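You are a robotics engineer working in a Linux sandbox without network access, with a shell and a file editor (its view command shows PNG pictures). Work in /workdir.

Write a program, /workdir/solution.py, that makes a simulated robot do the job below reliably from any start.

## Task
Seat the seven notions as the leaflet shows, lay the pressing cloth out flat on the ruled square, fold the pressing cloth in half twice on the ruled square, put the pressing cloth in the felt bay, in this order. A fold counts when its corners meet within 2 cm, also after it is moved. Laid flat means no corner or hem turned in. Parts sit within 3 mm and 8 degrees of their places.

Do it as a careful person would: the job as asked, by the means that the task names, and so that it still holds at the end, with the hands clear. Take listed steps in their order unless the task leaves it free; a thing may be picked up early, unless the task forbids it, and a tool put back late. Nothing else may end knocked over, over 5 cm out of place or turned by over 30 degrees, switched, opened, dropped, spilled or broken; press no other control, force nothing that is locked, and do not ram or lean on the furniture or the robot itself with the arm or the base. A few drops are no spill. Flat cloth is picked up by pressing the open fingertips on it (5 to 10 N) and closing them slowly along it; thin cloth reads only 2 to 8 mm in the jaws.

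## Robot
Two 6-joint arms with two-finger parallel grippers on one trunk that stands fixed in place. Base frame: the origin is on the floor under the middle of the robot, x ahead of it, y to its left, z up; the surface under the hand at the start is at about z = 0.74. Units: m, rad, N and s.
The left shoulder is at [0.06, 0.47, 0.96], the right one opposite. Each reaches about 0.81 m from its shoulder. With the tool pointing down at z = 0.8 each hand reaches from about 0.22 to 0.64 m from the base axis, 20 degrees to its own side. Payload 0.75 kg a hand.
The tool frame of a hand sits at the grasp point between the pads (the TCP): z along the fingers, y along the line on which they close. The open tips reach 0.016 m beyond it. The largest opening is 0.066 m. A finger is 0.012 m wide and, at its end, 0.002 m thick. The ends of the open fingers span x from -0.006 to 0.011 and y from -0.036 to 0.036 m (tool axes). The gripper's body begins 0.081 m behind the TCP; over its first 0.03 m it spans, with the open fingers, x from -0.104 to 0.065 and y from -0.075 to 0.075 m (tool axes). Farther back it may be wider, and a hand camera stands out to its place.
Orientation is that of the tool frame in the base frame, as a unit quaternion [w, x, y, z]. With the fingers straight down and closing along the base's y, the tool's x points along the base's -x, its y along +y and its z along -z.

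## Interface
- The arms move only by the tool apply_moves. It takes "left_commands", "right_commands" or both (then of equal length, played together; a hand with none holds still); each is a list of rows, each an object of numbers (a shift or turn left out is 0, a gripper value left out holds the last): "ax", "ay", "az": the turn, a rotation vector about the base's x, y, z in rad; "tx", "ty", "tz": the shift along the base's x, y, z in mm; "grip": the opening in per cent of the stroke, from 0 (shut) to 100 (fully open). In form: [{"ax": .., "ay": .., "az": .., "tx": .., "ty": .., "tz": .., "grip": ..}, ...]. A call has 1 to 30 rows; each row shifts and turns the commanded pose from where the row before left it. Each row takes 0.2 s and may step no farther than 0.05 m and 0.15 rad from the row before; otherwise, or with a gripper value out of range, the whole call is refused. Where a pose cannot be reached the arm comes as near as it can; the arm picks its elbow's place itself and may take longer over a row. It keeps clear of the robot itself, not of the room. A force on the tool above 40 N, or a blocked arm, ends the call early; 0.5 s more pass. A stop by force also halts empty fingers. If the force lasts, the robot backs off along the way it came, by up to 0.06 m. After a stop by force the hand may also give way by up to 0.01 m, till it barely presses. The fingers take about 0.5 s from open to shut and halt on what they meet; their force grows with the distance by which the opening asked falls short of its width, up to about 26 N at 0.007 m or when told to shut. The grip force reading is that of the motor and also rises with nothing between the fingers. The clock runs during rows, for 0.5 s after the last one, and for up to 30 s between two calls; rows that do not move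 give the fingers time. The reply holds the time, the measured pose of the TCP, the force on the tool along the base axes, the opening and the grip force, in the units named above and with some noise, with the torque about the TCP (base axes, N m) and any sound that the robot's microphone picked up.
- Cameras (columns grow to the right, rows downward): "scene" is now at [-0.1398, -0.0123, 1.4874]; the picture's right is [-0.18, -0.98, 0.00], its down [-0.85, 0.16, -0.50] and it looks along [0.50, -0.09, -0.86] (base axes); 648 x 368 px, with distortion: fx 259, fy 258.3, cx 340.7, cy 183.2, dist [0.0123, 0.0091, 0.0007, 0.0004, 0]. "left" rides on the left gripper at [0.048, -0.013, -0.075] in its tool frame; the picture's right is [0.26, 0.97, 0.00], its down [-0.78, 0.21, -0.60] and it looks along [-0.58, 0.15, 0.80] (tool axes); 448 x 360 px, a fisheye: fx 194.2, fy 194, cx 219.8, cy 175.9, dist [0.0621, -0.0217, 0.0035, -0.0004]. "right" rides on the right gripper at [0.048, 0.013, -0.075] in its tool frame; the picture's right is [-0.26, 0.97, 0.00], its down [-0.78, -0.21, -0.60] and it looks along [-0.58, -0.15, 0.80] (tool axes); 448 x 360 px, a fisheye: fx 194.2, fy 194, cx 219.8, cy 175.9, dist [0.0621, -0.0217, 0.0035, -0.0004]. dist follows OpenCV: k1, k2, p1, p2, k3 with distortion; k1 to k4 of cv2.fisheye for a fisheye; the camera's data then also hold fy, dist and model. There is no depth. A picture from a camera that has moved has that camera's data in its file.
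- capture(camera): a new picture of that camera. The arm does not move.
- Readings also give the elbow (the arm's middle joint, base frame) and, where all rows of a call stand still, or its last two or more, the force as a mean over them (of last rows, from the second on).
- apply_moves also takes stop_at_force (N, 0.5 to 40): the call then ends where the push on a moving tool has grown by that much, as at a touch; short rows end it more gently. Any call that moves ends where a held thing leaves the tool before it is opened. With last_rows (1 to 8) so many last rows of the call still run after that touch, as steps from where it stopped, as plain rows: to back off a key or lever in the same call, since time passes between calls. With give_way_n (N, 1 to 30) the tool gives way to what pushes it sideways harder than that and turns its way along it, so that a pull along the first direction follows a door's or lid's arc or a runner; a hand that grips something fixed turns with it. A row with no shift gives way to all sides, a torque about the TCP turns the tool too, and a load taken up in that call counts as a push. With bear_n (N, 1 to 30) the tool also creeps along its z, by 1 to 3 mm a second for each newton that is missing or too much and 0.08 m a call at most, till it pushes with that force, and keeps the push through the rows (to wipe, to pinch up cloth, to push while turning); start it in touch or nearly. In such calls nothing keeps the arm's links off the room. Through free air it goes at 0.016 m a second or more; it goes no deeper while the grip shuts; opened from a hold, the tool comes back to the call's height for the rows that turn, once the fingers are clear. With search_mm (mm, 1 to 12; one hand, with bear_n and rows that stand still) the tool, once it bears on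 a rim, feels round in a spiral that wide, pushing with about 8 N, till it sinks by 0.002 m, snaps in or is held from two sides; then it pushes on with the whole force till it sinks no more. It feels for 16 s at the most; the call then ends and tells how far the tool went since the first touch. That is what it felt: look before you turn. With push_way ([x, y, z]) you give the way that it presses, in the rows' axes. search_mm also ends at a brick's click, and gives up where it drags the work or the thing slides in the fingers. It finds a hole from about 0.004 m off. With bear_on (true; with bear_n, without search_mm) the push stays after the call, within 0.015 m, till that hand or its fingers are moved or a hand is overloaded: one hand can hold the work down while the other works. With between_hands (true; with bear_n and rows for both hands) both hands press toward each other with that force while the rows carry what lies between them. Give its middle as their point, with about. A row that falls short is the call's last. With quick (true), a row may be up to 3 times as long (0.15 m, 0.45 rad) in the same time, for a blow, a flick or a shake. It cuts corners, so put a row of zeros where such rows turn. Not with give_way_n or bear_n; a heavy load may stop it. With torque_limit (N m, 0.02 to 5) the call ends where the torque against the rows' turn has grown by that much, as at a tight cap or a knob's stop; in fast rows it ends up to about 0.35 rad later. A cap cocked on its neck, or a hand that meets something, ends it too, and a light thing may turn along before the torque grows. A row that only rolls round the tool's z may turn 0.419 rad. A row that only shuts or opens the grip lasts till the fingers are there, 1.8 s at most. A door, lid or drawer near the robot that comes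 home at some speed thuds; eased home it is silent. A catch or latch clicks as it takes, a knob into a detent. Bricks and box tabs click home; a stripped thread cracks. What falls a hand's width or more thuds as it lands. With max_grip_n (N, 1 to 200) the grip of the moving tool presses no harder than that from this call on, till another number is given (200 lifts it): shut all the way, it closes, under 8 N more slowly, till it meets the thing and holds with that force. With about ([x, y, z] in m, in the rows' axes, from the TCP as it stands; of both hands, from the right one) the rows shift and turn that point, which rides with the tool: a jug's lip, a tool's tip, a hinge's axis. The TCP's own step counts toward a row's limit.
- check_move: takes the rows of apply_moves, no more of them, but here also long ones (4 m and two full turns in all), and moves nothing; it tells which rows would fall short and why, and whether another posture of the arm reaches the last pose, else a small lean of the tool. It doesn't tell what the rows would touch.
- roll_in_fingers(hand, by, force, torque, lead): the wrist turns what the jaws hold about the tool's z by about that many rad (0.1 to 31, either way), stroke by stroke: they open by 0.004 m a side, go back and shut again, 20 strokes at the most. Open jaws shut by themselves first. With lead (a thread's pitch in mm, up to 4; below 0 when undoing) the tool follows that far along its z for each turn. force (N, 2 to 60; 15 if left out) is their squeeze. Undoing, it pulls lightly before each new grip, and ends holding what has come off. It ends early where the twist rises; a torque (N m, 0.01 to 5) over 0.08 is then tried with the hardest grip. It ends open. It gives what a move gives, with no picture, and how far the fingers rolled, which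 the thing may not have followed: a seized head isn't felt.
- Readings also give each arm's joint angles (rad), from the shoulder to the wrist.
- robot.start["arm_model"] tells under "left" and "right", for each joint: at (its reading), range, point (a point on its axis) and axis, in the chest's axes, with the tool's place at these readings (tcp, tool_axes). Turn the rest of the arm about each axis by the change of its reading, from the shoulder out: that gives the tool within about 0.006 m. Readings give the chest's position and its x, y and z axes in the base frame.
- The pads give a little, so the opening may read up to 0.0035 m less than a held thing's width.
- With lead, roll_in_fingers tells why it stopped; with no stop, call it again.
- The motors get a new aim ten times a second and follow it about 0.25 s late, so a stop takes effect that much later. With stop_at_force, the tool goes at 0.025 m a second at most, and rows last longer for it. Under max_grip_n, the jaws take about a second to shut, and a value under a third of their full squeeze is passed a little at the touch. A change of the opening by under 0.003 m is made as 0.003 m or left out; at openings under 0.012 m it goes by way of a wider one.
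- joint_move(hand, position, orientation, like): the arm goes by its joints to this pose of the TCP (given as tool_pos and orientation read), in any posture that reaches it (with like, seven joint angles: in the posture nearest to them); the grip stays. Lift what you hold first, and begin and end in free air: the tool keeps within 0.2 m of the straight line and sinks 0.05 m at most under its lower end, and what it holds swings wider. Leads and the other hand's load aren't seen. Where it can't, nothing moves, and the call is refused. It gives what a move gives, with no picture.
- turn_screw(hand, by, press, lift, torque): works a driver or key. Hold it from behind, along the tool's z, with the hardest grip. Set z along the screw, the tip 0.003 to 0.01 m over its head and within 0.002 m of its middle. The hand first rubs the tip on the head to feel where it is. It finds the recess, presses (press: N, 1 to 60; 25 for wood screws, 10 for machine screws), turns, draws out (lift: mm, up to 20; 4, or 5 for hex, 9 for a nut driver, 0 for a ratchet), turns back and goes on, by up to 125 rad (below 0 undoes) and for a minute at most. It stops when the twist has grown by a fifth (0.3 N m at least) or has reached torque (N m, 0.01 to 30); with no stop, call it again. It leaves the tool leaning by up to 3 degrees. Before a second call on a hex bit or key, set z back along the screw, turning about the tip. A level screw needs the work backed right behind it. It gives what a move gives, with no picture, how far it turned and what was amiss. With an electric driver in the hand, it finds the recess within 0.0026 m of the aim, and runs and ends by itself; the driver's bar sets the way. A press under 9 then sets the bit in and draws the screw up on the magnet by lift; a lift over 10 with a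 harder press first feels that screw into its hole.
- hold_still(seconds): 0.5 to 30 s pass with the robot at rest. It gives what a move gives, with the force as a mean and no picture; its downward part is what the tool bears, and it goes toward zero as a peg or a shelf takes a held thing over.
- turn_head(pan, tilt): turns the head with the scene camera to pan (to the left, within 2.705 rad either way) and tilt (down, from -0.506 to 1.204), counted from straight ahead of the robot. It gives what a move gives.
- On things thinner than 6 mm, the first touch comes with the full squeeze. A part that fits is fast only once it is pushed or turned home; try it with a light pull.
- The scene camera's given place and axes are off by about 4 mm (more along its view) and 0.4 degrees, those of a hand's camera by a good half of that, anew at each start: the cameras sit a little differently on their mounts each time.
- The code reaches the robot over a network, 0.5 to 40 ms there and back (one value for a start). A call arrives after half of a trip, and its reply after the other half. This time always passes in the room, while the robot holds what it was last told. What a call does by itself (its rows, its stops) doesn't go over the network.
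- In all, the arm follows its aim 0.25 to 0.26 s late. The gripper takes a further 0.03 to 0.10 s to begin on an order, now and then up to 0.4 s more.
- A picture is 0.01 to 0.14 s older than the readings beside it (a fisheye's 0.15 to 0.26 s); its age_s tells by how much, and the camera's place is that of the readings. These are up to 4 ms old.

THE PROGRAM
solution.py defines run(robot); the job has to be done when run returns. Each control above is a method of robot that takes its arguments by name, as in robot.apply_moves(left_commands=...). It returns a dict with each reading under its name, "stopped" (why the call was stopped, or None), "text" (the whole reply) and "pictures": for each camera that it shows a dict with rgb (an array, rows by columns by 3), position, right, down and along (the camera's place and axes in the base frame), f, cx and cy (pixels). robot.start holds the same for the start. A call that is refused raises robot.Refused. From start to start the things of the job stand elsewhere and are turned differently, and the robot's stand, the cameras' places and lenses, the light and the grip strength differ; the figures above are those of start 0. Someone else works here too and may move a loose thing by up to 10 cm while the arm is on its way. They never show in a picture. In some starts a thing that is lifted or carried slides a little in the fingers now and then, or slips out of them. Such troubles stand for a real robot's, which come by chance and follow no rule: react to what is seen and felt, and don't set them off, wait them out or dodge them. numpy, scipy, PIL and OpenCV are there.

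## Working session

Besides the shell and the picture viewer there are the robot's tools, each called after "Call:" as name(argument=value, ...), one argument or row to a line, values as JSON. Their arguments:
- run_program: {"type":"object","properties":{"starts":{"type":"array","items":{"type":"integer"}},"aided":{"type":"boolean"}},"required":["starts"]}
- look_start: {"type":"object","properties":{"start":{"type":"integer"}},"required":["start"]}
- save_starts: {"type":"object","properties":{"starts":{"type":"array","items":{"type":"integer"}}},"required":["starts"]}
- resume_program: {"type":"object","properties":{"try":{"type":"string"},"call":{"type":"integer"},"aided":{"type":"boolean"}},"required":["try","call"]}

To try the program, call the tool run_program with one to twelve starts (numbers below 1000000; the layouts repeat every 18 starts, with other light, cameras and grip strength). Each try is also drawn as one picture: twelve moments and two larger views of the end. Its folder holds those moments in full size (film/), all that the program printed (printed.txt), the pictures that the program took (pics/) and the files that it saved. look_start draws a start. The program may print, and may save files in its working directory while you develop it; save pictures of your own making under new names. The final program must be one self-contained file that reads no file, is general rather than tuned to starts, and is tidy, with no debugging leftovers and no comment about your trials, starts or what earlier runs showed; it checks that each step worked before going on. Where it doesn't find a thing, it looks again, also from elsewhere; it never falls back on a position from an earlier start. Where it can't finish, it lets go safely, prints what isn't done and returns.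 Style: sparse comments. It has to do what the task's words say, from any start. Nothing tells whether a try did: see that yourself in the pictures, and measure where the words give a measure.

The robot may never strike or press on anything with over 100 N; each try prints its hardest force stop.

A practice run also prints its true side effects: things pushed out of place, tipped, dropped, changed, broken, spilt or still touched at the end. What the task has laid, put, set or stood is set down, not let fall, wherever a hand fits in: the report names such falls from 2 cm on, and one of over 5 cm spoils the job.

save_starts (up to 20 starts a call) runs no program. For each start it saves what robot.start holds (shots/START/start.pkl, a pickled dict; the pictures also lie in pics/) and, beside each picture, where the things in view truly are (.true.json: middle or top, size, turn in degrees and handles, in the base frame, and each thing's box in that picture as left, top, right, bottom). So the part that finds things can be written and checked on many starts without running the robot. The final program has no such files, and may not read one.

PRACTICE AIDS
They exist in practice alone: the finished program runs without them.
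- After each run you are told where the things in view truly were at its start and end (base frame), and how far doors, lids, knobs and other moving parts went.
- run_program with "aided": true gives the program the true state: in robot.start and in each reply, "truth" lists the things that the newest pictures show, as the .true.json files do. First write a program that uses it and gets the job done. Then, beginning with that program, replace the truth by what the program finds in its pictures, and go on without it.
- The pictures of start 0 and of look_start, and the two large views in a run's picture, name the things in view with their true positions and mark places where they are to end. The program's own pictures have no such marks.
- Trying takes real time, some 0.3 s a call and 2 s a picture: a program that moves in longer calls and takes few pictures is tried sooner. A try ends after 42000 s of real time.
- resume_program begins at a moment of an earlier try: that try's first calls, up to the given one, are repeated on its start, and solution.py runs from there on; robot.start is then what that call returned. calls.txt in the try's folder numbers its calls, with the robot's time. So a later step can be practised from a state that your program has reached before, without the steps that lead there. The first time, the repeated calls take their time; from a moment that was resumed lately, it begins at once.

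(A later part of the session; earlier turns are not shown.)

```bash
cd /workdir && cat src/g_cloth.py
```

```text
INSET = 0.022
CHANCE = np.random.default_rng(0)


def surroundings(rig):
    leaflet = rig.mat * Pose([MAT[0] / 2, 0, 0], turn([0, 0.35, 0]))
    return [PLATFORM, Solid(leaflet, [0, -0.24, 0], [0.05, 0.26, 0.29])] + rig.fixtures


def touching(p, yaw, lean):
    """The pose in which both fingertips touch the level of p, on either side of it."""
    R = tool_axes(yaw, lean * heading(yaw)[:2])
    return Pose(p - R @ [0.001, 0, TIP] + UP * 0.005 * abs(np.sin(lean)), R)


def pinch_pose(arm, p, ridge, width, solids, stray=0.45):
    """The easiest pose that pinches up a ridge through p, with its cost; None if there is none."""
    ridge = arm.outward(p) + wrap(ridge - arm.outward(p), np.pi)
    options = sorted(((lean ** 2 + 3 * off ** 2 + 0.1 * (ridge + off - arm.outward(p)) ** 2, ridge + off, lean)
                      for off in np.linspace(-stray, stray, 7) for lean in np.radians(np.arange(-19, 39, 3.8))))
    for cost, yaw, lean in options:
        pose = touching(p, yaw, lean)
        if arm.reaches(pose) and clearance(pose, width, solids) > 0.005:
            pose.cost = cost
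            return pose
    return None


def corner_pose(arm, corner, way, solids):
    """Two of the cloth's corners fold along their diagonal; the others buckle there and are pinched square to the hem."""
    if corner.folds_diagonally:
        return pinch_pose(arm, at_height(corner.p + INSET * corner.inward, TABLE), bearing(corner.inward), 0.05, solids)
    hem, ridge = (turn(UP * sense * way * arm.side * np.pi / 4) @ corner.inward for sense in (1, -1))
    return pinch_pose(arm, at_height(corner.p + 0.03 * hem + 0.015 * ridge, TABLE), bearing(ridge), 0.05, solids, 0.15)


def way_to_lay(a, b):
    """1 if cloth held by these corners, a on the left, lies as it is when drawn away from the robot; else -1."""
    return 1 if np.cross(b.p - a.p, a.inward + b.inward)[2] < 0 else -1


def holds_cloth(arm):
    return 0.0007 < arm.width < 0.012


def press(rig, poses, widths, load=6.5):
    above = {arm: pose.shifted(UP * 0.008) for arm, pose in poses.items()}
    rig.move({arm: [pose.shifted(UP * 0.03), pose] for arm, pose in above.items()}, 0.02, widths)
    rig.settle(above, 0.0015, 4)
    return rig.play({arm: [pose.shifted(UP * z) for z in (0.005, 0.002, 0, 0, 0)] for arm, pose in poses.items()},
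                    loads=np.array([0, 0, 0, 0.5, 1]) * load)


def gather(rig, poses, width, load):
    """Shuts the fingers along the cloth under pressure, which a stopped call takes off."""
    press(rig, poses, dict.fromkeys(poses, width), load)
    rig.pause()
    for _ in range(6):
        if rig.grip(dict.fromkeys(poses, 0.0), int(max(arm.width for arm in poses) / 0.006) + 1):
            return
        rig.play({arm: [arm.pose.shifted(UP * (pose.p[2] - arm.pose.p[2]))] * 2 for arm, pose in poses.items()}, loads=load)


def pinch(rig, poses, width):
    """A narrow, light pinch takes the top layer alone, a wide one takes all that lies under the fingers."""
    gather(rig, poses, width, 130 * width)
    rig.move({arm: arm.pose.shifted(UP * 0.02) for arm in poses}, 0.008)
    return all(holds_cloth(arm) for arm in poses)


def survey(rig):
    rig.park(*rig.arms)
    rig.pause()
    return ClothMap(rig.scene(), rig.mat, free=rig.free)


def close_map(rig, arm, height=0.001):
    """The cloth as the hand's camera shows it, or the scene camera where glare blinds that."""
    cloth = ClothMap(look_on_mat(rig, arm), rig.mat, 0.001, height, rig.free)
    return ClothMap(rig.scene(), rig.mat, 0.001, height, rig.free) if cloth.dazzled else cloth


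def hover(rig, poses, width=OPENING):
    """Takes the hands to where their cameras have these poses' fingertips in clear view."""
    routes = {}
    for arm, pose in poses.items():
        spot = pose.shifted(UP * 0.075)
        routes[arm] = [arm.pose.shifted(UP * np.clip(0.86 - arm.pose.p[2], 0, 0.2)), spot.shifted(UP * 0.05), spot]
    rig.move(routes, 0.035, dict.fromkeys(poses, width))


def corner_near(rig, arm, p, within=0.03):
    corners = close_map(rig, arm).corners(p, within)
    return corners[0] if corners else None


def fingertip(arm, p, yaw=None):
    """The pose in which the shut fingers end at p."""
    lean = arm.lean_to_reach(p + UP * TIP) - np.clip((0.26 - p[0]) / 0.04, 0, 1) * np.array([0.25, 0])
    R = tool_axes(arm.outward(p) if yaw is None else yaw, lean)
    return Pose(p - R @ [0.001, 0, TIP] + UP * 0.005 * np.sin(length(lean)), R)


def can_touch(arm, p):
    return length(arm.lean_to_reach(p + UP * TIP)) < 0.6 and p[0] > 0.21


def put_finger(rig, arm, p, load=6.0):
    pose = fingertip(arm, p)
    rig.go(arm, [arm.pose.shifted(UP * np.clip(0.84 - arm.pose.p[2], 0, 0.2)), pose.shifted(UP * 0.08),
                 pose.shifted(UP * 0.03)], width=0.0, within=0.003)
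    return rig.play({arm: [pose.shifted(UP * z) for z in (0.022, 0.012, 0.005, 0.001, 0, 0)]},
                    loads=np.array([0, 0, 0, 0, 0.5, 1]) * load)


def stroke(rig, arm, route, load=6.0, step=0.012):
    points = np.concatenate([np.linspace(a, b, int(length(b - a) / step) + 2)[1:] for a, b in zip(route, route[1:])])
    poses = [fingertip(arm, p) for p in itertools.takewhile(lambda p: can_touch(arm, p), points)]
    return bool(poses) and rig.play({arm: poses}, loads=load)


def lift(rig, *arms, by=0.05):
    rig.move({arm: arm.pose.shifted(UP * by) for arm in arms}, 0.02)


def release_cloth(rig, arms, away=np.zeros(3)):
    """Lets go and lifts the hands, shutting them to feel whether cloth has clung to a finger."""
    for width in (0.034, 0.05, OPENING):
        rig.let_go(arms, width)
        rig.move({arm: [arm.pose.shifted(away + UP * 0.025), arm.pose.shifted(2 * away + UP * 0.06)] for arm in arms}, 0.015)
        rig.grip(dict.fromkeys(arms, 0.0))
        arms = [arm for arm in arms if holds_cloth(arm)]
        if not arms:
            return
        rig.move({arm: arm.pose.shifted(-2 * away - UP * 0.055) for arm in arms}, 0.015)


def put_down(rig):
    """Lowers whatever cloth the hands hold and lets go of it."""
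    arms = [arm for arm in rig.arms if arm.width < 0.014]
    low = {arm: arm.pose.shifted(UP * (TABLE + 0.025 - tip_of(arm)[2])) for arm in arms if holds_cloth(arm)}
    low = {arm: pose for arm, pose in low.items() if pose.p[2] < arm.pose.p[2] and pose(hand_points(0))[:, 2].min() > TABLE + 0.015}
    if low:
        rig.move(low, 0.015)
    if arms:
        release_cloth(rig, arms)


def slide(rig, route):
    """Draws the cloth along under a fingertip, with the arm that gets farthest and pulls rather than pushes."""
    def ease(arm):
        points = np.linspace(route[0], route[-1], 12)
        reached = len(list(itertools.takewhile(lambda p: can_touch(arm, p), points)))
        return reached - length(arm.lean_to_reach(route[-1] + UP * TIP))

    arm = max(rig.arms, key=ease)
    if can_touch(arm, route[0]):
        rig.make_way(arm)
        if put_finger(rig, arm, route[0]):
            stroke(rig, arm, route)
        lift(rig, arm)


def shift_cloth(rig, local, shift):
    """Slides the cloth, known by points on it in the mat's frame, by its leading side."""
    across = np.abs((local - local.mean(0)) @ [shift[1], -shift[0]]) / length(shift)
    depth = local @ unit(shift)
    lane = across < max(0.03, across.min() + 0.01)
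    start = local[lane & (depth > depth[lane].max() - 0.025)].mean(0) - 0.008 * unit(shift)
    end = np.clip(start + shift, [-0.17, 2 * rig.cloth_y - 0.17], [0.16, 0.2])
    gate = [[0.09, 0.15]] if start[1] > 0.22 else []
    slide(rig, [rig.mat([x, y, 0]) for x, y in [start] + gate + [end]])


def shift_corner(rig, corner, shift):
    """Slides a corner by the point nearest to it that a fingertip reaches."""
    spots = [at_height(corner.p + depth * corner.inward, TABLE) for depth in np.arange(0.04, 0.14, 0.01)]
    start = next((p for p in spots if any(can_touch(arm, p) for arm in rig.arms)), spots[-1])
    slide(rig, [start, start + shift])


def shake_out(rig, spots):
    """Pinches the cloth up at the first of these spots that a hand gets to and lays it trailing on the ruled square."""
    for spot, arm in itertools.product(spots, rig.arms[::-1]):
        pose = pinch_pose(arm, spot, 0.0, 0.04, surroundings(rig), 1.5)
        if pose is not None:
            hover(rig, {arm: pose})
            look_on_mat(rig, arm)
            if pinch(rig, {arm: pose}, 0.04):
                route = [cloth_place(rig)([0, arm.side * y, z]) for y, z in ((-0.1, 0.36), (-0.04, 0.25), (0.13, 0.02))]
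                rig.move({arm: [arm.over(p) for p in [spot + UP * 0.36] + route]}, 0.018)
            release_cloth(rig, [arm])
            return
    raise Failed("the cloth lies where the fingers do not get to it")


def take_top_layer(rig, corner):
    """The pose in which the right hand has pinched up this corner of the cloth in the bay; None if it got no hold."""
    arm = rig.right
    poses = (pinch_pose(arm, at_height(corner.p + depth * corner.inward, TABLE + BOARD + 0.001), bearing(corner.inward), 0.04,
                        surroundings(rig), 0.8) for depth in np.arange(INSET, 0.15, 0.008))
    pose = next((pose for pose in poses if pose is not None), None)
    if pose is None:
        raise Failed("the cloth lies where the fingers do not get to it")
    hover(rig, {arm: pose})
    return pose if any(pinch(rig, {arm: pose}, width) for width in (0.035, 0.04, 0.045)) else None


def draw_from_bay(rig, corner):
    """Draws the cloth by its top layer over the wall onto the ruled square, which unrolls a fold that lies on the right."""
    arm, pose = rig.right, take_top_layer(rig, corner)
    if pose is not None:
        start, end = pose.p, rig.mat([min(0.48 - rig.mat.p[0], 0.05), rig.cloth_y + 0.14, TIP + 0.008])
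        yaw = yaw_and_lean(pose.R)[0]
        rig.move({arm: [arm.over(start + t * (end - start) + UP * z, yaw) for t, z in ((0.04, 0.06), (0.8, 0.06), (1, 0))]}, 0.012)
    release_cloth(rig, [arm])


def corner_in_bay(rig, checks):
    return Corner(rig.tray(rig.tray.local(checks).max(0)), -rig.tray.R.T[[1, 0]], rig.top_checks)


def seek_checks(rig, view):
    """The cloth's checks in this view or else in those of the hands from above."""
    checks = find_checks(view, rig.mat)
    for arm, y in ((rig.left, 0.4), (rig.left, 0.15), (rig.right, -0.15)):
        if checks is None:
            rig.make_way(arm)
            rig.go(arm, arm.over(rig.mat([0, y, 0.28]), 0.0), width=OPENING, within=0.02)
            checks = find_checks(rig.look(arm), rig.mat)
    return checks


def bring_onto_mat(rig, middle, within):
    for leeway in (1, 1, 1, 1, 1.3, 1.6, 2, 2.5):
        cloth = survey(rig)
        checks = seek_checks(rig, cloth.view)
        if checks is not None and rig.tray.local(checks.mean(0))[1] < 0.125:
            draw_from_bay(rig, corner_in_bay(rig, checks))
        elif checks is not None:
            local = rig.mat.local(checks)[:, :2]
            shift = np.add(middle, [0, rig.cloth_y]) - (local.min(0) + local.max(0)) / 2
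            if length(shift) < within * leeway:
                return cloth
            shift_cloth(rig, local, shift * (1 + 0.015 / length(shift)))
    raise Failed("the cloth could not be brought onto the ruled square")


def held_at(rig, x, z, inward, slack):
    """Both hands with a hem, x ahead of the middle of the ruled square and z above it.

    inward is the angle from the x axis at which the diagonals run into the cloth from the held corners.
    """
    poses = {}
    for arm in rig.arms:
        p = rig.mat([x, rig.cloth_y + arm.side * (CLOTH / 2 - arm.inset - slack), z])
        lean = arm.lean_to_reach(p + UP * 0.01, REACH + 0.005)
        lean = lean if length(lean) > 0.25 else 0.25 * heading(arm.outward(p))[:2]
        yaw = arm.outward(p) + np.clip(wrap(arm.twist - arm.side * inward - arm.outward(p)), -1.6, 1.6)
        R = tool_axes(yaw, lean)
        poses[arm] = Pose(p - R @ [0, 0, TIP - 0.004], R)
    return poses


def carry_hem(rig, stations, step=0.018):
    stations = [held_at(rig, *station) for station in stations]
    return rig.move({arm: [station[arm] for station in stations] for arm in rig.arms}, step)


def choose_pair(rig, cloth):
    """Two points of the outline for the left and right hand, and the shift that brings both within reach.

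    Neighbouring corners come first, above all with one that stays tucked in. Cloth that has been handled is doubled on
    the side by which it hung, so that side comes last, and chance keeps a useless choice from being made for ever.
    """
    solids, options = surroundings(rig), []
    room = max(0.0, rig.mat.local(cloth.plan.points[cloth.mask])[:, 0].min(initial=0) + 0.21)
    shifts = [shift for shift in lattice(*[np.arange(-3, 4) * 0.03] * 2, [0]) if shift[0] >= -room]
    for pair in itertools.permutations(cloth.corners()[:6], 2):
        a, b = pair
        span = length(a.p - b.p)
        if not 0.06 < span < CLOTH + 0.02 or a.p[1] < b.p[1] - 0.04:
            continue
        doubt = a.misfit + b.misfit + (0 if a.next_to(b) else 0.7 + 3 * abs(span - 0.27)) + 0.6 * (way_to_lay(a, b) < 0)
        doubt += 2.5 * max(0.0, 0.3 - (a.p[1] - b.p[1]) / span)
        if rig.tucked_corner is not None:
            doubt += 3 * CHANCE.random() * (max(corner.inward @ rig.tucked_corner for corner in pair) < 0.7)
        if rig.folded_side is not None:
            side = unit((a.p + b.p) / 2 - cloth.plan.points[cloth.mask].mean(0))
            doubt += 4 * abs(span - 0.28) + max(0.0, side @ rig.folded_side) ** 4 + 0.6 * CHANCE.random()
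        for shift in sorted(shifts, key=lambda shift: length(shift) + abs(shift @ unit(a.p - b.p))):
            moved = [Corner(corner.p + shift, corner.hems, corner.blue, corner.misfit) for corner in pair]
            if length(shift) and any((np.abs(rig.mat.local(c.p)[:2]) > MAT / 2 - 0.02).any() for c in moved):
                continue
            poses = [corner_pose(arm, corner, way_to_lay(a, b), solids) for arm, corner in zip(rig.arms, moved)]
            if None not in poses:
                options.append((doubt + poses[0].cost + poses[1].cost + 6 * length(shift), a, b, shift))
                break
    return min(options, key=lambda option: option[0])[1:] if options else None


def take_corner(rig, arm, corner, way, solids, covering=False):
    """Pinches up a corner; one that is covering other cloth does not show in the outline and is taken where it is given."""
    for width in [0.05] * 4 if rig.folded_side is None else (0.031, 0.036, 0.042, 0.05):
        pose = corner_pose(arm, corner, way, solids) or arm.over(at_height(corner.p, TABLE + TIP))
        hover(rig, {arm: pose})
        seen = corner_near(rig, arm, corner.p, 0.09)
        if seen is None:
            return False
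        if covering:
            seen = corner
        moved, corner = length(seen.p - corner.p), seen
        pose = corner_pose(arm, corner, way, solids)
        if moved > 0.035:
            continue
        if pose is None:
            return False
        if pinch(rig, {arm: pose}, width if corner.folds_diagonally else min(width, 0.044)):
            arm.twist = yaw_and_lean(pose.R)[0] - bearing(corner.inward)
            arm.inset = 0.025 if corner.folds_diagonally else 0.041
            return True
    return False


def crowded(rig, a, b, way):
    """Whether the hand on one of these corners would be in the way of the other."""
    left, right = (corner_pose(arm, corner, way, surroundings(rig)) for arm, corner in zip(rig.arms, (a, b)))
    if left is None or right is None or length(a.p - b.p) < (0.21 if a.p[1] - b.p[1] < 0.06 else 0.245):
        return True
    return min(apart(left.shifted(UP * z), right, OPENING) for z in np.linspace(-0.1, 0.1, 5)) < 0.015


def take_two_corners(rig, a, b, way):
    """Takes the corners one after the other and lifts the first to its hand's side, early if the other needs the room."""
    def lift_aside():
        if length(a.p - b.p) < 0.235 or a.p[1] - b.p[1] < 0.19:
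            rig.move({first: [first.over(p + UP * 0.06, yaw_and_lean(first.pose.R)[0]) for p in (own.p, aside)]}, 0.015)

    orders = []
    for (first, own), (second, other) in itertools.permutations(zip(rig.arms, (a, b))):
        orders.append((other.p + 0.235 * unit(unit(own.p - other.p) + [0, 1.2 * first.side, 0]), first, own, second, other))
    aside, first, own, second, other = min(orders, key=lambda order: length(order[0] - rig.mat.p))
    early = crowded(rig, a, b, way)
    if not take_corner(rig, first, own, way, surroundings(rig)):
        return False
    if early:
        lift_aside()
    if not take_corner(rig, second, other, way, surroundings(rig) + hand_solids(first.pose)):
        return False
    if not early:
        lift_aside()
    return all(map(holds_cloth, rig.arms))


def cloth_place(rig):
    """Where the spread cloth is to lie: on the ruled square, with its corners in reach."""
    return rig.mat * flat_pose(max(0.412 - rig.mat.p[0], -0.008), rig.cloth_y, 0, 0)


def draw_along(rig, paths):
    """Presses shut fingertips on the cloth and takes it along these paths."""
    starts = {arm: path[0] for arm, path in paths.items()}
    if any(length(arm.pose.p - start.p) > 0.06 for arm, start in starts.items()):
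        hover(rig, starts, 0.0)
    done = press(rig, starts, dict.fromkeys(starts, 0.0)) and rig.play(paths, loads=6.0)
    lift(rig, *paths)
    return done


def lay_out(rig, way):
    """Lets the cloth hang from both hands and lays it down trailing, away from the robot if way is 1."""
    inward = np.pi / 2 + way * np.pi / 4
    start = max(0.21 - rig.mat.p[0], -0.24) if way > 0 else -0.16
    end = way * rig.mat.local(cloth_place(rig).p)[0] + 0.132
    x = np.clip(rig.mat.local((rig.left.pose.p + rig.right.pose.p) / 2)[0], -0.1, 0.05)
    if not carry_hem(rig, [(x, 0.12, inward, 0.005)]):
        return False
    slack = (CLOTH - rig.left.inset - rig.right.inset - length(tip_of(rig.left) - tip_of(rig.right))) / 2
    if slack > 0.017:
        carry_hem(rig, [(x, 0.12, inward, min(2 * slack, 0.06))])
    else:
        slack = 0.0
    if not carry_hem(rig, [(x, 0.315, inward, slack), (way * start, 0.31, inward, slack)]):
        return False
    rig.pause(1.0)
    path = [(0, 0.285), (0.13, 0.27), (0.25, 0.255), (0.43, 0.22), (0.55, 0.195), (0.71, 0.144), (0.87, 0.082), (0.96, 0.033), (1, 0.01)]
    carry_hem(rig, [(way * (start + t * (end - start)), z, inward, slack) for t, z in path], 0.014)
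    return not slack and all(tip_of(arm)[2] < TABLE + 0.04 for arm in rig.arms)


def spread_pinches(rig, way):
    """Lets go of the laid cloth and draws the two pinched corners apart."""
    ahead, left = way * rig.mat.R[:, 0], rig.mat.R[:, 1]
    spots = {arm: at_height(tip_of(arm), TABLE) - 0.012 * ahead for arm in rig.arms}
    release_cloth(rig, rig.arms, 0.01 * ahead)
    paths = {arm: [fingertip(arm, spot + t * 0.016 * arm.side * left) for t in np.linspace(0, 1, 7)] for arm, spot in spots.items()}
    rig.move({arm: path[0].shifted(UP * 0.045) for arm, path in paths.items()})
    draw_along(rig, paths)


def close_look(rig, arm, corner):
    """The corner as the hand's camera shows it from above."""
    hover(rig, {arm: fingertip(arm, corner.p + 0.01 * corner.inward)})
    return close_map(rig, arm).square_corner(corner) or corner


def sweep_out(rig, arm, corner, pin):
    """Brushes a corner that is turned over outward, while the other hand holds the cloth down."""
    other = rig.right if arm is rig.left else rig.left
    put_finger(rig, other, pin)
    start, end = (corner.p + depth * corner.inward + UP * 0.0035 for depth in (2 * corner.short + 0.025, 0.012))
    pose = fingertip(arm, start)
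    rig.go(arm, [pose.shifted(UP * 0.06), pose.shifted(UP * 0.02), pose], 0.02, width=0.013, within=0.001)
    stroke(rig, arm, [start, end], 0, 0.005)
    rig.play({arm: [fingertip(arm, at_height(end, TABLE))] * 4}, loads=np.array([2, 5, 6, 6]))
    lift(rig, arm, other)
    rig.park(other)


def pluck_out(rig, arm, corner):
    """Pinches a corner that is tucked under into a ridge and lets it trail inward, then draws it back out."""
    pose = pinch_pose(arm, at_height(corner.tip + 0.018 * corner.inward, TABLE), bearing(corner.inward), 0.05, surroundings(rig))
    if pose is None:
        return False
    hover(rig, {arm: pose})
    pinch(rig, {arm: pose}, 0.05)
    rig.move({arm: pose.shifted(0.025 * corner.inward + UP * 0.006)}, 0.006)
    release_cloth(rig, [arm])
    start = at_height(close_look(rig, arm, corner).tip + 0.016 * corner.inward, TABLE)
    draw_along(rig, {arm: [fingertip(arm, p) for p in np.linspace(start, at_height(corner.p + 0.01 * corner.inward, TABLE), 8)]})
    return True


def sides_of(corners):
    """The lengths of the near, right, far and left side."""
    return np.array([length(a.p - b.p) for a, b in zip(corners, corners[1:] + corners[:1])])


def middle_of(corners):
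    return at_height(np.mean([corner.p for corner in corners], 0), TABLE)


def lengthwise(corners):
    return unit(corners[2].p + corners[3].p - corners[0].p - corners[1].p)


def square_up(rig, cloth, place, spots, within, angle):
    """Slides flat cloth to its place under two fingertips at these spots of it; False if it lies there already."""
    corners = cloth.sheet()
    now = Pose(middle_of(corners), turn(UP * bearing(lengthwise(corners))))
    twist = now.twist_to(place)
    if length(twist[:2]) < within and abs(twist[5]) < angle:
        return False
    draw_along(rig, {arm: [fingertip(arm, now.nudged(1.1 * t * twist)(np.r_[spot, 0] * (1 + min(0.035, 0.17 * t))))
                           for t in np.linspace(0, 1, 20)] for arm, spot in zip(rig.arms, spots)})
    return True


def smooth(rig):
    """The spread cloth once no corner is turned in; None if brushing does not get it flat."""
    swept, slides = [0] * 4, 0
    while True:
        cloth = survey(rig)
        corners = cloth.sheet()
        if corners is None or cloth.area < 0.86 * CLOTH ** 2:
            return None
        within = 0.025 if cloth.enclosed > 0.93 else 0.01
        if slides < 3 and square_up(rig, cloth, cloth_place(rig), [(0, 0.115), (0, -0.115)], within, 0.12):
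            slides += 1
            continue
        for i in np.argsort([-corner.short for corner in corners]):
            arm, corner = rig.left if i in (0, 3) else rig.right, corners[i]
            if corner.short > 0.008:
                rig.make_way(arm)
                corner = close_look(rig, arm, corner)
            bare = corner.missing > (50e-6, 140e-6, 170e-6, 200e-6)[swept[i]]
            if corner.short > (0.007 if bare else 0.013) + 0.003 * bool(swept[i]):
                break
        else:
            return cloth if cloth.dent(corners) < 0.014 else None
        if swept[i] >= (1 if corner.missing > 0.0009 else 3):
            rig.tucked_corner = corner.inward
            return None
        swept[i] += 1
        if swept[i] != 2 or corner.short < 0.012 or not pluck_out(rig, arm, corner):
            sweep_out(rig, arm, corner, (corners[3 - i].p + corners[i ^ 1].p * 2 + corners[i ^ 2].p * 3) / 6)


def lay_taken(rig, taken, way):
    done = taken and lay_out(rig, way)
    rig.folded_side, rig.tucked_corner = way * rig.mat.R[:, 0], None
    if done:
        spread_pinches(rig, way)
    else:
        put_down(rig)
    return done


def hang_and_lay(rig):
    if rig.folded_side is None:
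        cloth = bring_onto_mat(rig, [np.interp(rig.mat.p[0], [0.45, 0.5], [-0.025, -0.045]), -0.02], 0.028)
    else:
        cloth = bring_onto_mat(rig, [0, 0], 0.035)
    if cloth.area > 0.72 * CLOTH ** 2:
        rig.folded_side = None
    for _ in range(3):
        pair = choose_pair(rig, cloth)
        if pair is None:
            shake_out(rig, [at_height(p, TABLE) for p in [c.p + INSET * c.inward for c in cloth.corners()] + list(cloth.rim[::40])])
            return False
        a, b, shift = pair
        way = way_to_lay(a, b)
        if not length(shift):
            break
        for arm, corner in zip(rig.arms, (a, b)):
            if corner_pose(arm, corner, way, surroundings(rig)) is None:
                shift_corner(rig, corner, shift * 1.3)
        cloth = survey(rig)
    return lay_taken(rig, take_two_corners(rig, a, b, way), way)
```

```bash
cd /workdir && cat src/b_robot.py && cat src/d_cloth_sight.py
```

```text
JOINTS = [0, 1, 3, 4, 5, 6]
PLAY = np.array([5.0, 10.0, 9.0, 1.0, 2.0, 2.0]) * 1e-3
STIFFNESS = np.array([60.0, 220.0, 250.0, 25.0, 25.0, 10.0])
# Joint zeros, sag of shoulder and elbow, tool offset, base offset and base yaw.
ARM_SPREAD = np.r_[np.radians([1.5, 1, 1, 4, 3, 3]), 0.01, 0.02, [0.001] * 3, [0.006] * 3, 0.006, 0.006, 0.002, 0.006]
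DRAG = 0.45
PAD = np.array([0.003, 0.0, 0.0])
TIP = 0.016
OPENING = 0.066
REACH = 0.575
FINGER_OUTLINE = np.array([[-0.0115, 0.0356, -0.0141], [-0.0009, 0.0326, 0.0153],
                           [0.0089, 0.0329, 0.016], [0.0119, 0.0438, -0.0027]])
BODY = np.array([[[-0.04, -0.075, -0.12], [0.04, 0.075, -0.081]], [[-0.04, -0.04, -0.23], [0.062, 0.04, -0.065]],
                 [[-0.107, -0.035, -0.18], [0, 0.035, -0.095]]])
PLATFORM = Solid(flat_pose(0, 0, 0), [-0.5, -0.8, -0.2], [0.172, 0.8, 0.095])


def finger_points(width, side):
    back, across, outer = lattice(np.r_[0:0.04:0.004, 0.04:0.1:0.01], [0, 0.5, 1], [0, 0.5, 1]).T
    return np.c_[(0.006 + 0.15 * back) * across - (0.004 + 0.36 * back) * (1 - across),
                 side * (width / 2 + outer * np.minimum(0.002 + 0.48 * back, 0.042)), TIP - back]


def hand_points(width):
    """Points on the fingers and on the gripper's body, in the frame of the pads."""
    body = [lattice(*(np.linspace(a, b, n) for a, b, n in zip(*box, (7, 7, 3)))) for box in BODY]
    return np.concatenate([finger_points(width, side) for side in (1, -1)] + body)


def hand_solids(pose):
    return [Solid(pose, *box) for box in BODY]


def clearance(pose, width, solids):
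    points = pose(hand_points(width))
    return min(solid.gap(points) for solid in solids)


def apart(a, b, width):
    return min(clearance(a, width, hand_solids(b)), clearance(b, width, hand_solids(a)))


def tool_axes(yaw, lean=(0.0, 0.0)):
    """Fingers down with the camera looking toward yaw, then leaning so that they point along lean."""
    return turn([lean[1], -lean[0], 0.0]) @ turn(UP * yaw) @ DOWN


def yaw_and_lean(R):
    angle = np.arccos(np.clip(-R[2, 2], -1, 1))
    lean = unit(R[:2, 2]) * angle
    return bearing(-(turn([-lean[1], lean[0], 0.0]) @ R)[:, 0]), lean


class Arm:
    """An arm whose true pose is learnt from its camera; poses are those of the middle of its pads."""

    def __init__(self, name, start):
        model, chest = start["arm_model"][name], np.array(start["chest position"])
        self.name, self.side = name, 1 if name == "left" else -1
        self.zero = np.array(model["at"])[JOINTS]
        self.limits = np.array(model["range"])[JOINTS]
        self.pivots = np.array(model["point"])[JOINTS] + chest
        self.axes = unit(np.array(model["axis"])[JOINTS])
        u, _, v = np.linalg.svd(np.array(model["tool_axes"]).T)
        self.rest = Pose(np.array(model["tcp"]) + chest, u @ v)
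        self.shoulder = self.pivots[1]
        self.errors, self.doubt = np.zeros(len(ARM_SPREAD)), np.diag(ARM_SPREAD ** 2)
        self.mount_error = np.zeros(3)
        self.slack, self.strain = np.zeros(6), np.zeros(6)
        self.read(start)

    def read(self, reply):
        w, x, y, z = reply[self.name + "_orientation"]
        self.reading = Pose(reply[self.name + "_tool_pos"], Rotation.from_quat([x, y, z, w]).as_matrix())
        angles = np.array(reply[self.name + "_joint angles"])[JOINTS]
        self.q = self.solve(self.reading, angles, lambda q: self.nominal(q)[0])
        self.pose = self.true(self.q)
        self.width = reply[self.name + "_grip_width"]

    def nominal(self, q):
        R, t, axes, pivots = np.eye(3), np.zeros(3), [], []
        for axis, pivot, angle in zip(self.axes, self.pivots, q - self.zero):
            axes.append(R @ axis)
            pivots.append(R @ pivot + t)
            R = R @ turn(axis * angle)
            t = pivots[-1] - R @ pivot
        pose = Pose(t, R) * self.rest
        return pose, np.vstack([np.cross(axes, pose.p - np.array(pivots)).T, np.array(axes).T])

    def true(self, q, errors=None):
        e = self.errors if errors is None else errors
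        bent = q + e[:6]
        bent[1:3] += e[6:8] * self.nominal(q)[1][2, 1:3]
        return Pose(e[14:17], turn(UP * e[17])) * self.nominal(bent)[0] * Pose(e[8:11] + PAD, turn(e[11:14]))

    def solve(self, goal, q, forward=None):
        forward = forward or self.true
        for _ in range(12):
            miss = forward(q).twist_to(goal)
            if length(miss) < 2e-5:
                break
            J = self.nominal(q)[1]
            q = q + np.clip(np.linalg.solve(J.T @ J + 1e-5 * np.eye(6), J.T @ miss), -0.4, 0.4)
        return q

    def learn(self, twist, info):
        slope = np.stack([self.pose.twist_to(self.true(self.q, self.errors + 1e-5 * e)) / 1e-5
                          for e in np.eye(len(self.errors))], 1)
        info = info @ np.linalg.inv(np.eye(6) + np.diag([0.0005 ** 2] * 3 + [0.002 ** 2] * 3) @ info)
        self.doubt = np.linalg.inv(np.linalg.inv(self.doubt) + slope.T @ info @ slope)
        self.errors = self.errors + self.doubt @ slope.T @ info @ twist
        self.doubt += np.diag((ARM_SPREAD / 50) ** 2)
        self.pose = self.true(self.q)

    def outward(self, p):
        return bearing(np.asarray(p)[:2] - self.shoulder[:2])

    def lean_to_reach(self, p, limit=REACH):
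        """The least outward lean with which the pads get to p."""
        way = heading(self.outward(p))
        for angle in np.radians(np.arange(0, 90, 1.0)):
            if length(p - 0.2 * (way * np.sin(angle) - UP * np.cos(angle)) - self.shoulder) < limit:
                break
        return way[:2] * angle

    def over(self, p, yaw=None):
        p = np.array(p, float)
        return Pose(p, tool_axes(self.outward(p) if yaw is None else yaw, self.lean_to_reach(p)))

    def reaches(self, pose, limit=REACH + 0.008):
        return length(pose([0, 0, -0.2]) - self.shoulder) < limit

    def between(self, a, b, part):
        (yaw_a, lean_a), (yaw_b, lean_b) = yaw_and_lean(a.R), yaw_and_lean(b.R)
        yaw_a, yaw_b = (self.outward(p) + wrap(yaw - self.outward(p)) for p, yaw in ((a.p, yaw_a), (b.p, yaw_b)))
        return Pose(a.p + (b.p - a.p) * part, tool_axes(yaw_a + (yaw_b - yaw_a) * part, lean_a + (lean_b - lean_a) * part))

    def rows(self, poses, loads):
        """Rows through these poses that press down with these loads and allow for friction in the joints and below."""
        rows, q, slack = [], self.q, self.slack
        last = self.nominal(q + slack + self.strain)[0]
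        for pose, before, load in zip(poses, poses[:1] + poses, loads):
            ahead = self.solve(pose, q)
            slack = np.clip(slack + np.clip(8 * (ahead - q), -1.2 * PLAY, 1.2 * PLAY), -PLAY, PLAY)
            J = self.nominal(ahead)[1][:3]
            way = (pose.p - before.p) * [1, 1, 0]
            self.strain = load * (DRAG * way / max(length(way), 0.002) - UP) @ J / STIFFNESS
            q, command = ahead, self.nominal(ahead + slack + self.strain)[0]
            step = last.twist_to(command)
            step /= max(1, length(step[:3]) / 0.049, length(step[3:]) / 0.148)
            last = last.nudged(step)
            rows.append(dict(zip(("tx", "ty", "tz", "ax", "ay", "az"), map(float, step * [1e3, 1e3, 1e3, 1, 1, 1]))))
        return rows, q + slack


class Rig:
    def __init__(self, robot):
        self.robot = robot
        self.left, self.right = self.arms = [Arm(name, robot.start) for name in ("left", "right")]
        self.scene_fix = Pose(np.zeros(3), np.eye(3))
        self.gains = {camera: np.ones(3) for camera in ("scene", "left", "right")}
        self.mat = self.tray = None
        self.fixtures = []
        self.cloth_y, self.free = 0.0, (-1, 1)
        self.folded_side = self.tucked_corner = self.top_checks = self.bottom_corner = None

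    def take(self, reply):
        for arm in self.arms:
            arm.read(reply)
            if reply["stopped"]:
                arm.slack, arm.strain = np.zeros(6), np.zeros(6)
        self.reply = reply
        return not reply["stopped"] and "out of reach" not in reply["text"]

    def play(self, paths, grips=None, loads=0.0, **options):
        """Runs one pose a row for each arm; False if the call stopped or fell short.

        Cloth that shifts between moving fingers stops a call as if it had been lost, so the rows then go on.
        """
        first, count = 0, len(next(iter(paths.values())))
        while first < count:
            commands, aims = {}, {}
            for arm, poses in paths.items():
                rows, aims[arm] = arm.rows(poses[first:first + 30], np.broadcast_to(loads, count)[first:])
                if grips and arm in grips:
                    for row, width in zip(rows, np.broadcast_to(grips[arm], count)[first:]):
                        row["grip"] = float(np.clip(100 * width / OPENING, 0, 100))
                commands[arm.name + "_commands"] = rows
            done = self.take(self.robot.apply_moves(**commands, **options))
            for arm, aim in aims.items():
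                arm.slack, arm.strain = np.clip(aim - arm.q, -PLAY, PLAY) * done, arm.strain * done
            shifted = grips and re.search(r"row (\d+).*held thing left", self.reply["stopped"] or "")
            if not (done or shifted):
                if "other arm" in self.reply["text"]:
                    self.part()
                return False
            first += 30 if done else int(shifted[1])
        return True

    def part(self):
        """Frees hands that are in each other's way."""
        x, y, _ = 8 * unit(at_height(self.left.pose([0, 0, -0.12]) - self.right.pose([0, 0, -0.12]), 0))
        self.take(self.robot.apply_moves(**{arm.name + "_commands": [{"tx": float(arm.side * x), "ty": float(arm.side * y), "tz": 2.0}] * 3
                                            for arm in self.arms}))

    def move(self, routes, step=0.03, grips=None, **options):
        """Takes the arms together along lists of waypoints, easing in and out."""
        routes = {arm: [arm.pose] + (route if isinstance(route, list) else [route]) for arm, route in routes.items()}
        legs = []
        for i in range(len(next(iter(routes.values()))) - 1):
            size = 1e-4
            for arm, route in routes.items():
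                swing = 4 * length(route[i].twist_to(arm.between(route[i], route[i + 1], 0.25))[3:])
                size = max(size, length(route[i + 1].p - route[i].p) / step, swing / min(0.11, 8 * step))
            legs.append(size)
        marks = np.r_[0, np.cumsum(legs)]
        speeds = np.ones(int(np.ceil(marks[-1])))
        if marks[-1] * step > 0.012 and step > 0.006:
            speeds = np.r_[0.4, speeds, 0.5, 0.2, 0.05]
        places = np.interp(np.cumsum(speeds) / speeds.sum() * marks[-1], marks, np.arange(len(marks)))
        paths = {arm: [arm.between(route[i], route[i + 1], t - i) for t in places for i in [min(int(t), len(legs) - 1)]]
                 for arm, route in routes.items()}
        return self.play(paths, grips, **options)

    def settle(self, goals, within=0.0015, tries=4):
        for _ in range(tries):
            misses = {arm: arm.pose.twist_to(goal) for arm, goal in goals.items()}
            off = {arm: goals[arm] for arm, miss in misses.items() if length(miss[:3]) > within or length(miss[3:]) > 0.015}
            if not off:
                return True
            if not self.move(off, step=0.01):
                return False
        return False

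    def go(self, arm, route, step=0.03, width=None, within=0.004):
        route = route if isinstance(route, list) else [route]
        done = self.move({arm: route}, step, None if width is None else {arm: width})
        if done:
            self.settle({arm: route[-1]}, within)
        return done

    def grip(self, widths, rows=1, **options):
        """Takes the fingers to these openings, evenly over the rows."""
        commands = {arm.name + "_commands": [{"grip": float(np.clip(100 * w / OPENING, 0, 100))}
                                             for w in np.linspace(arm.width, width, rows + 1)[1:]]
                    for arm, width in widths.items()}
        return self.take(self.robot.apply_moves(**commands, **options))

    def let_go(self, arms, width, rows=3):
        for _ in range(3):
            self.grip({arm: width for arm in arms}, rows)
            if all(arm.width > width - 0.004 for arm in arms):
                return

    def pause(self, seconds=0.5):
        self.take(self.robot.hold_still(seconds=seconds))

    def look(self, arm):
        self.pause()
        view = View(self.robot.capture(camera=arm.name)["pictures"][arm.name], self.gains[arm.name])
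        view.mount = (arm.reading.inverse() * view.pose).shifted(-PAD - arm.mount_error)
        view.opening = arm.width
        return view.placed(arm.pose * view.mount)

    def scene(self):
        view = View(self.robot.capture(camera="scene")["pictures"]["scene"], self.gains["scene"])
        return view.placed(self.scene_fix * view.pose)

    def park(self, *arms):
        rests = {arm: arm.over([0.33, arm.side * 0.5, 1.02], 0.0) for arm in arms}
        routes = {arm: [arm.pose.shifted(UP * np.clip(0.9 - arm.pose.p[2], 0, 0.2)), rest]
                  for arm, rest in rests.items() if length(rest.p - arm.pose.p) > 0.03}
        if routes:
            self.move(routes, step=0.035)
        for arm in routes:
            q = arm.solve(rests[arm], arm.zero)
            if np.abs(q - arm.q).max() > 0.5 and arm.pose.p[2] > 0.88:
                self.unwind(arm, q)

    def unwind(self, arm, q):
        """Takes an arm that has got into another posture back to these joint angles."""
        pose = arm.nominal(q)[0]
        with contextlib.suppress(self.robot.Refused):
            self.take(self.robot.joint_move(hand=arm.name, position=pose.p.tolist(), like=np.insert(q, 2, 0).tolist(),
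                                            orientation=np.roll(Rotation.from_matrix(pose.R).as_quat(), 1).tolist()))

    def make_way(self, arm):
        self.park(*(other for other in self.arms if other is not arm))


def tip_of(arm):
    return arm.pose([0, 0, TIP])


def fingers_offset(view):
    """How far the open fingers lie from where the camera's given mount puts them."""
    curves = []
    for side in (1, -1):
        corners = FINGER_OUTLINE * [1, side, 1] - PAD
        for a, b, count in zip(corners, corners[1:], (14, 6, 14)):
            ends = [a + (b - a) * 0.15, b - (b - a) * 0.15]
            curves.append(segment(*ends[::-side], count))
    points, along = joined(curves)
    view, grey = view.placed(view.mount), view.rgb.mean(-1) / 255
    fit = Fit(lambda x: (view.project(points + x), view.project(points + x + 1e-4 * along)),
              lambda uv: rise(sample(grey, uv)), [0.003] * 3, [12, 8, 4, 2], least=0.08)
    return fit.x if fit.good.mean() > 0.7 else None
CLOTH = 0.3
CHECK = CLOTH / 8
BAND = 0.0165
UNMATCHED = 1.1


def tints(rgb):
    """How green and how blue each pixel is, whatever its brightness."""
    r, g, b = np.moveaxis(rgb, -1, 0)
    level = (r + g + b) / 3 + 10
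    return (g - (r + b) / 2) / level, (b - r) / level


def soft_step(x, width):
    return 0.5 + 0.5 * np.tanh(x / width)


def stripes(u, width):
    """1 on the gingham's blue bands; u runs from a hem that begins with a white one."""
    return soft_step(BAND / 2 - np.abs(wrap(u + BAND / 2, CHECK)), width)


def gingham(u, v, blue, width):
    a, b = (stripes(z - BAND * k, width) for z, k in zip((u, v), blue))
    return a * b + 0.2 * (a + b)


def find_checks(view, mat):
    """Where the cloth's blue checks lie, on the ruled square or off it; how much they stand out depends on the camera."""
    plan = Plan(mat.p[0] + np.array([-0.25, 0.3]), mat.p[1] + np.array([-0.56, 0.7]), 0.003, TABLE + 0.008)
    rgb = plan.draw(view, blur(view.rgb, 0.6))
    blue, level = tints(rgb)[1].astype(np.float32), rgb.mean(-1)
    blue = np.where(level > 0.4 * np.median(level), np.maximum(blue, 0), 0).astype(np.float32)
    contrast = np.minimum(cv2.morphologyEx(blue, cv2.MORPH_TOPHAT, disc(6)), blue / 1.3)
    contrast *= cv2.dilate(level, disc(5)) > 1.1 * np.median(level)
    peaks = np.sort(contrast[contrast == cv2.dilate(contrast, disc(7))])
    checks = contrast > np.clip(0.65 * peaks[-12], 0.08, 0.17)
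    count, parts = cv2.connectedComponents(cv2.dilate(checks.astype(np.uint8), disc(6)))
    spots = cv2.connectedComponents(checks.astype(np.uint8))[1]
    votes = [0] + [len(np.unique(spots[checks & (parts == i)])) for i in range(1, count)]
    return plan.points[checks & (parts == np.argmax(votes))] if max(votes) >= 6 else None


def pink_tray_edge(view, mat):
    """How far left of the middle of the ruled square the notions tray begins."""
    plan = Plan(mat.p[0] + np.array([-0.17, 0.02]), mat.p[1] + np.array([0.12, 0.27]), 0.002, TABLE + 0.01)
    green, blue = tints(plan.draw(view, blur(view.rgb, 0.8)))
    pink = cv2.morphologyEx((green / 2 + 0.75 * blue < -0.06).astype(np.uint8), cv2.MORPH_OPEN, disc(4)) > 0
    return min(mat.local(plan.points[pink])[:, 1], default=0.27) - 0.003


class Corner:
    """Where two hems meet; blue tells for each whether it begins with a blue band."""

    def __init__(self, p, hems, blue=(0, 0), misfit=0.0):
        self.p, self.hems, self.blue, self.misfit = p, hems, blue, misfit
        self.inward = unit(unit(hems).sum(0))
        self.tip, self.missing = p, 0.0

    @property
    def short(self):
        return (self.tip - self.p) @ self.inward

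    @property
    def inset(self):
        return self.hems @ (self.p - self.tip)

    @property
    def folds_diagonally(self):
        return sum(self.blue) != 1

    def next_to(self, other):
        return max(self.misfit, other.misfit) < UNMATCHED and (sum(self.blue) + sum(other.blue)) % 2 == 1


class ClothMap:
    """The cloth on a green mat of this size, seen from above; free is the span of y that the trays leave uncovered."""

    def __init__(self, view, mat, cell=0.0015, height=0.001, free=(-1, 1), size=MAT):
        self.view, self.mat = view, mat
        self.plan = plan = Plan(mat.p[0] + np.array([-0.24, 0.24]), mat.p[1] + np.array([-0.25, 0.25]), cell, TABLE + height)
        rgb = plan.draw(view, blur(view.rgb, 0.5))
        green, blue = tints(rgb)
        level = rgb.mean(-1)
        local = mat.local(plan.points)
        self.on_mat = (np.abs(local[..., :2]) < size / 2 - 0.003).all(-1) & (free[0] < local[..., 1]) & (local[..., 1] < free[1])
        bare = self.on_mat & (green > 0.11) & (level > 50)
        bright, tint = (np.median(level[bare]), np.median(green[bare])) if bare.sum() > 100 else (150, 0.16)
        self.dazzled = bright > 205
        self.seen = cv2.erode((level > np.where(blue > 0.35, 0.22, 0.42) * bright).astype(np.uint8), disc(2)) > 0
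        unruled = cv2.morphologyEx(np.where(self.seen, green, 0).astype(np.float32), cv2.MORPH_CLOSE, disc(2))
        self.cover = np.clip((0.75 - unruled / tint) / 0.55, 0, 1)
        self.blue = np.clip(blue * self.cover, -0.1, 1).astype(np.float32)
        checks = (self.blue > 0.25) & self.seen & (self.cover > 0.5)
        beyond = cv2.dilate(checks.astype(np.uint8), disc(int(0.02 / cell))) > 0
        mask = np.where(self.on_mat, self.cover > 0.5, beyond) & self.seen
        mask &= self.on_mat | (cv2.morphologyEx(mask.astype(np.uint8), cv2.MORPH_OPEN, disc(int(0.012 / cell))) > 0)
        count, parts = cv2.connectedComponents(cv2.morphologyEx(mask.astype(np.uint8), cv2.MORPH_OPEN, disc(2)))
        votes = np.bincount(parts[checks & self.on_mat], minlength=count) * (np.arange(count) > 0)
        self.mask = ndimage.binary_fill_holes((votes > 0.15 * votes.max())[parts])
        self.area = self.mask.sum() * cell ** 2
        self.layers = np.dstack([self.cover, self.blue, self.seen, self.seen & self.on_mat]).astype(np.float32)
        rim = self.mask & ~ndimage.binary_erosion(self.mask)
        self.rim = plan.points[rim & ndimage.binary_erosion(self.seen & self.on_mat, iterations=2)]
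        self.enclosed = len(self.rim) / max(rim.sum(), 1)

    def sheet(self):
        """The four corners of spread or folded cloth: near left, near right, far right, far left."""
        if self.area < 0.012:
            return None
        box = cv2.boxPoints(cv2.minAreaRect((1e3 * self.plan.points[self.mask][:, :2]).astype(np.float32))) / 1e3
        box = np.c_[box, np.full(4, self.plan.z)]
        box = box[np.argsort([(bearing(self.mat.R.T @ (p - box.mean(0))) - np.pi / 2) % (2 * np.pi) for p in box])]
        guesses = [Corner(p, unit([box[(i + 1) % 4] - p, box[i - 1] - p]), misfit=np.inf) for i, p in enumerate(box)]
        return [self.square_corner(guess) or self.measured(guess) or guess for guess in guesses]

    def dent(self, corners):
        """How far the outline strays inside the straight sides between these corners."""
        sides = np.float32([1e3 * corner.p[:2] for corner in corners])
        return max(cv2.pointPolygonTest(sides, tuple(1e3 * p[:2]), True) for p in self.rim) / 1e3

    def square_corner(self, guess, start=0.035):
        """Where the hems near a guessed corner would meet, and the tip that the cloth has there."""
        p, hems = guess.p, unit(guess.hems)
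        for band in (0.04, 0.02, 0.012):
            along = np.linalg.solve(hems[:, :2].T, (self.rim - p)[:, :2].T)
            lines = []
            for u, v in (along, along[::-1]):
                near = (u > start) & (u < start + 0.08) & (np.abs(v) < band) & (v < u - 0.01)
                if near.sum() < 8 or np.ptp(u[near]) < 0.02:
                    return None
                slope = np.cov(u[near], v[near])[0, 1] / (np.var(u[near]) + 0.007 ** 2)
                lines.append((slope, v[near].mean() - slope * u[near].mean()))
            (a, b), (c, d) = lines
            p = p + np.linalg.solve([[1, -c], [-a, 1]], [d, b]) @ hems
            hems = unit(np.array([[1, a], [c, 1]]) @ hems)
        return self.measured(Corner(p, hems)) if hems[0] @ hems[1] > -0.37 else None

    def measured(self, corner):
        """The corner with the outline's outermost point near it and the area that the cloth leaves bare there."""
        near = self.rim[length(self.rim - corner.p) < 0.07]
        if len(near) < 6:
            return None
        depth = near @ corner.inward
        u, v = np.linalg.solve(corner.hems[:, :2].T, (self.plan.points[self.seen & ~self.mask] - corner.p)[:, :2].T)
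        corner.tip = near[depth < depth.min() + 0.002].mean(0)
        corner.missing = ((u > 0) & (v > 0) & (u + v < 0.09)).sum() * self.plan.cell ** 2
        return corner

    def outermost(self, p, inward, within):
        near = self.plan.points[self.mask & self.on_mat & (length(self.plan.points - p) < within)]
        return near[near @ inward < (near @ inward).min() + 0.0015].mean(0) if len(near) > 50 else None

    def hem_near(self, p, inward, within=0.02):
        """The point of the outline that lies inward or outward of p."""
        u, v = ((self.rim - p) @ np.c_[np.cross(UP, inward), inward]).T
        near = (np.abs(u) < within) & (np.abs(v) < 0.03)
        return at_height(p + inward * np.median(v[near]), TABLE) if near.sum() > 10 else None

    def shift_since(self, earlier, p):
        """How far the cloth that lay round p on the earlier map has moved."""
        centre = self.plan.index(p)
        patch, field = (np.dstack([cv2.getRectSubPix(np.float32(layer * cloth.mask), (size, size), tuple(map(float, centre)))
                                   for layer in (cloth.cover, cloth.blue)]) for cloth, size in ((earlier, 55), (self, 99)))
        best = cv2.minMaxLoc(cv2.matchTemplate(field, patch, cv2.TM_SQDIFF))[2]
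        return self.plan.point(centre + best - 22) - self.plan.point(centre)

    def blue_side(self, way):
        """This direction or its opposite, whichever leads to the hem that begins with a blue band."""
        border = self.mask & ~ndimage.binary_erosion(self.mask, disc(int(0.012 / self.plan.cell)))
        u = (self.plan.points[border] - self.plan.points[self.mask].mean(0)) @ way
        return way * np.sign(self.blue[border][u > 0.11].mean() - self.blue[border][u < -0.11].mean())

    def band_edge(self, p, inward, blue_side):
        """The nearest point along the hem at which a blue band ends toward the blue side, as one does in its middle."""
        along = np.cross(UP, inward) * np.sign(np.cross(UP, inward) @ blue_side)
        u, v = lattice(np.arange(-CHECK, CHECK, 0.001), np.arange(0.002, 0.002 + CHECK, 0.002)).T
        _, blue, seen, _ = sample(self.layers, self.plan.index(p + np.outer(u, along) + np.outer(v, inward))).T
        waves = np.array([np.ones_like(u)] + [f(2 * np.pi * t / CHECK) for t in (u, v) for f in (np.cos, np.sin)])
        _, a, b, _, _ = np.linalg.lstsq((waves * seen).T, blue * seen, rcond=None)[0]
        return p + along * wrap(np.arctan2(b, a) * CHECK / (2 * np.pi) + BAND / 2, CHECK) * (np.hypot(a, b) > 0.04)

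    def corners(self, near=None, within=np.inf):
        """The outline's points, those first that look most like the cloth's own corners."""
        found = []
        reach = int(0.02 / self.plan.cell)
        for outline in cv2.findContours(self.mask.astype(np.uint8), cv2.RETR_EXTERNAL, cv2.CHAIN_APPROX_NONE)[0]:
            points = self.plan.point(outline[:, 0])
            a, b = (unit(unit(np.roll(points, k, 0) - points) + unit(np.roll(points, 2 * k, 0) - points)) for k in (reach, -reach))
            sharp = ndimage.gaussian_filter1d((a * b).sum(1), 2, mode="wrap")
            inside = sample(self.mask.astype(np.float32), self.plan.index(points + 0.008 * unit(a + b))) > 0.5
            for i in np.flatnonzero((sharp == ndimage.maximum_filter1d(sharp, reach, mode="wrap")) & (sharp > -0.75) & inside):
                if near is None or length(points[i] - near) < within:
                    found.append(self.match(points[i], unit(a[i] + b[i])))
                    found[-1].misfit += max(0.0, -0.3 - sharp[i])
        return sorted(found, key=lambda c: c.misfit + (0 if near is None else length(c.p - near)))

    def match(self, p, inward):
        """Fits the gingham's corner patterns to the outline's point p and keeps the best."""
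        u, v = np.meshgrid(*[np.arange(-0.009, 0.056, 0.003)] * 2)
        weight = np.exp(-(np.maximum(u, 0) ** 2 + np.maximum(v, 0) ** 2) / (2 * 0.035 ** 2))
        soft = np.clip(1.0 * length(p - self.view.pose.p) / self.view.focal[0], 0.002, 0.004)
        wedge = soft_step(u, soft) * soft_step(v, soft)
        inner = weight * soft_step(u - 0.002, 0.001) * soft_step(v - 0.002, 0.001)
        angles = bearing(inward) + np.array([np.pi / 4, -np.pi / 4])

        def frame(x):
            return p - 0.002 * inward + np.r_[x[:2] * 0.005, 0], heading(angles + 0.15 * x[2:4]) * (1 + 0.07 * x[4:, None])

        def misses(x, pattern):
            origin, hems = frame(x)
            cover, blue, seen, known = np.moveaxis(sample(self.layers, self.plan.index(
                origin + u[..., None] * hems[0] + v[..., None] * hems[1])), -1, 0)
            w = inner * seen + 1e-6
            blue, pattern = (z - np.average(z, weights=w) for z in (blue, pattern))
            blue, pattern = (z / np.sqrt((w * z * z).sum() + 1e-4) for z in (blue, pattern))
            outline = np.where(known > 0.5, cover - wedge, 0.25) * np.sqrt(weight / weight.sum()) * 5
            return np.r_[outline.ravel(), (1.3 * np.sqrt(w) * (blue - pattern)).ravel(), 0.1 * x]

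        best = Corner(*frame(np.zeros(6)), misfit=UNMATCHED)
        for blue in itertools.product((0, 1), repeat=2):
            pattern = gingham(u, v, blue, soft)
            x, cost = descend(lambda x: misses(x, pattern), np.zeros(6))
            if cost < best.misfit:
                best = Corner(*frame(x), blue, cost)
        return best

    def top_corner(self, guess):
        """The corner of the top layer, found by its checks, with the bounds of all layers and a corner that shows beneath."""
        tip = self.outermost(guess.p, guess.inward, 0.06)
        if tip is None:
            return None
        near = self.plan.points[self.mask & self.on_mat & (length(self.plan.points - tip) < 0.033)] - tip
        outer = tip + np.percentile(near @ guess.hems.T, 0.5, axis=0) @ guess.hems
        patch, insets = lattice(*[np.arange(0, 0.045, 0.003)] * 2), lattice(*[np.arange(-0.0045, 0.028, 0.0015)] * 2) @ guess.hems
        pattern, best = gingham(*(patch + 0.0015).T, guess.blue, 0.002), None
        for angle in np.linspace(-0.28, 0.28, 9):
            blue = sample(self.blue, self.plan.index(outer + insets[:, None] + patch @ guess.hems @ turn(UP * angle)))
            misfits = 1 - unit(blue - blue.mean(1, keepdims=True) + 1e-6) @ unit(pattern - pattern.mean())
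            if best is None or misfits.min() < best.misfit:
                best = Corner(outer + insets[misfits.argmin()], guess.hems, guess.blue, misfits.min())
        u, v = ((self.plan.points[self.mask & self.on_mat] - best.p) @ guess.hems.T).T
        best.tip, best.from_fold = outer, np.percentile(u[v < 0.03], 99.5)
        best.beneath = self.outermost(tip, unit(guess.inward + unit(best.p - outer + 1e-6)), 0.06)
        return best
```

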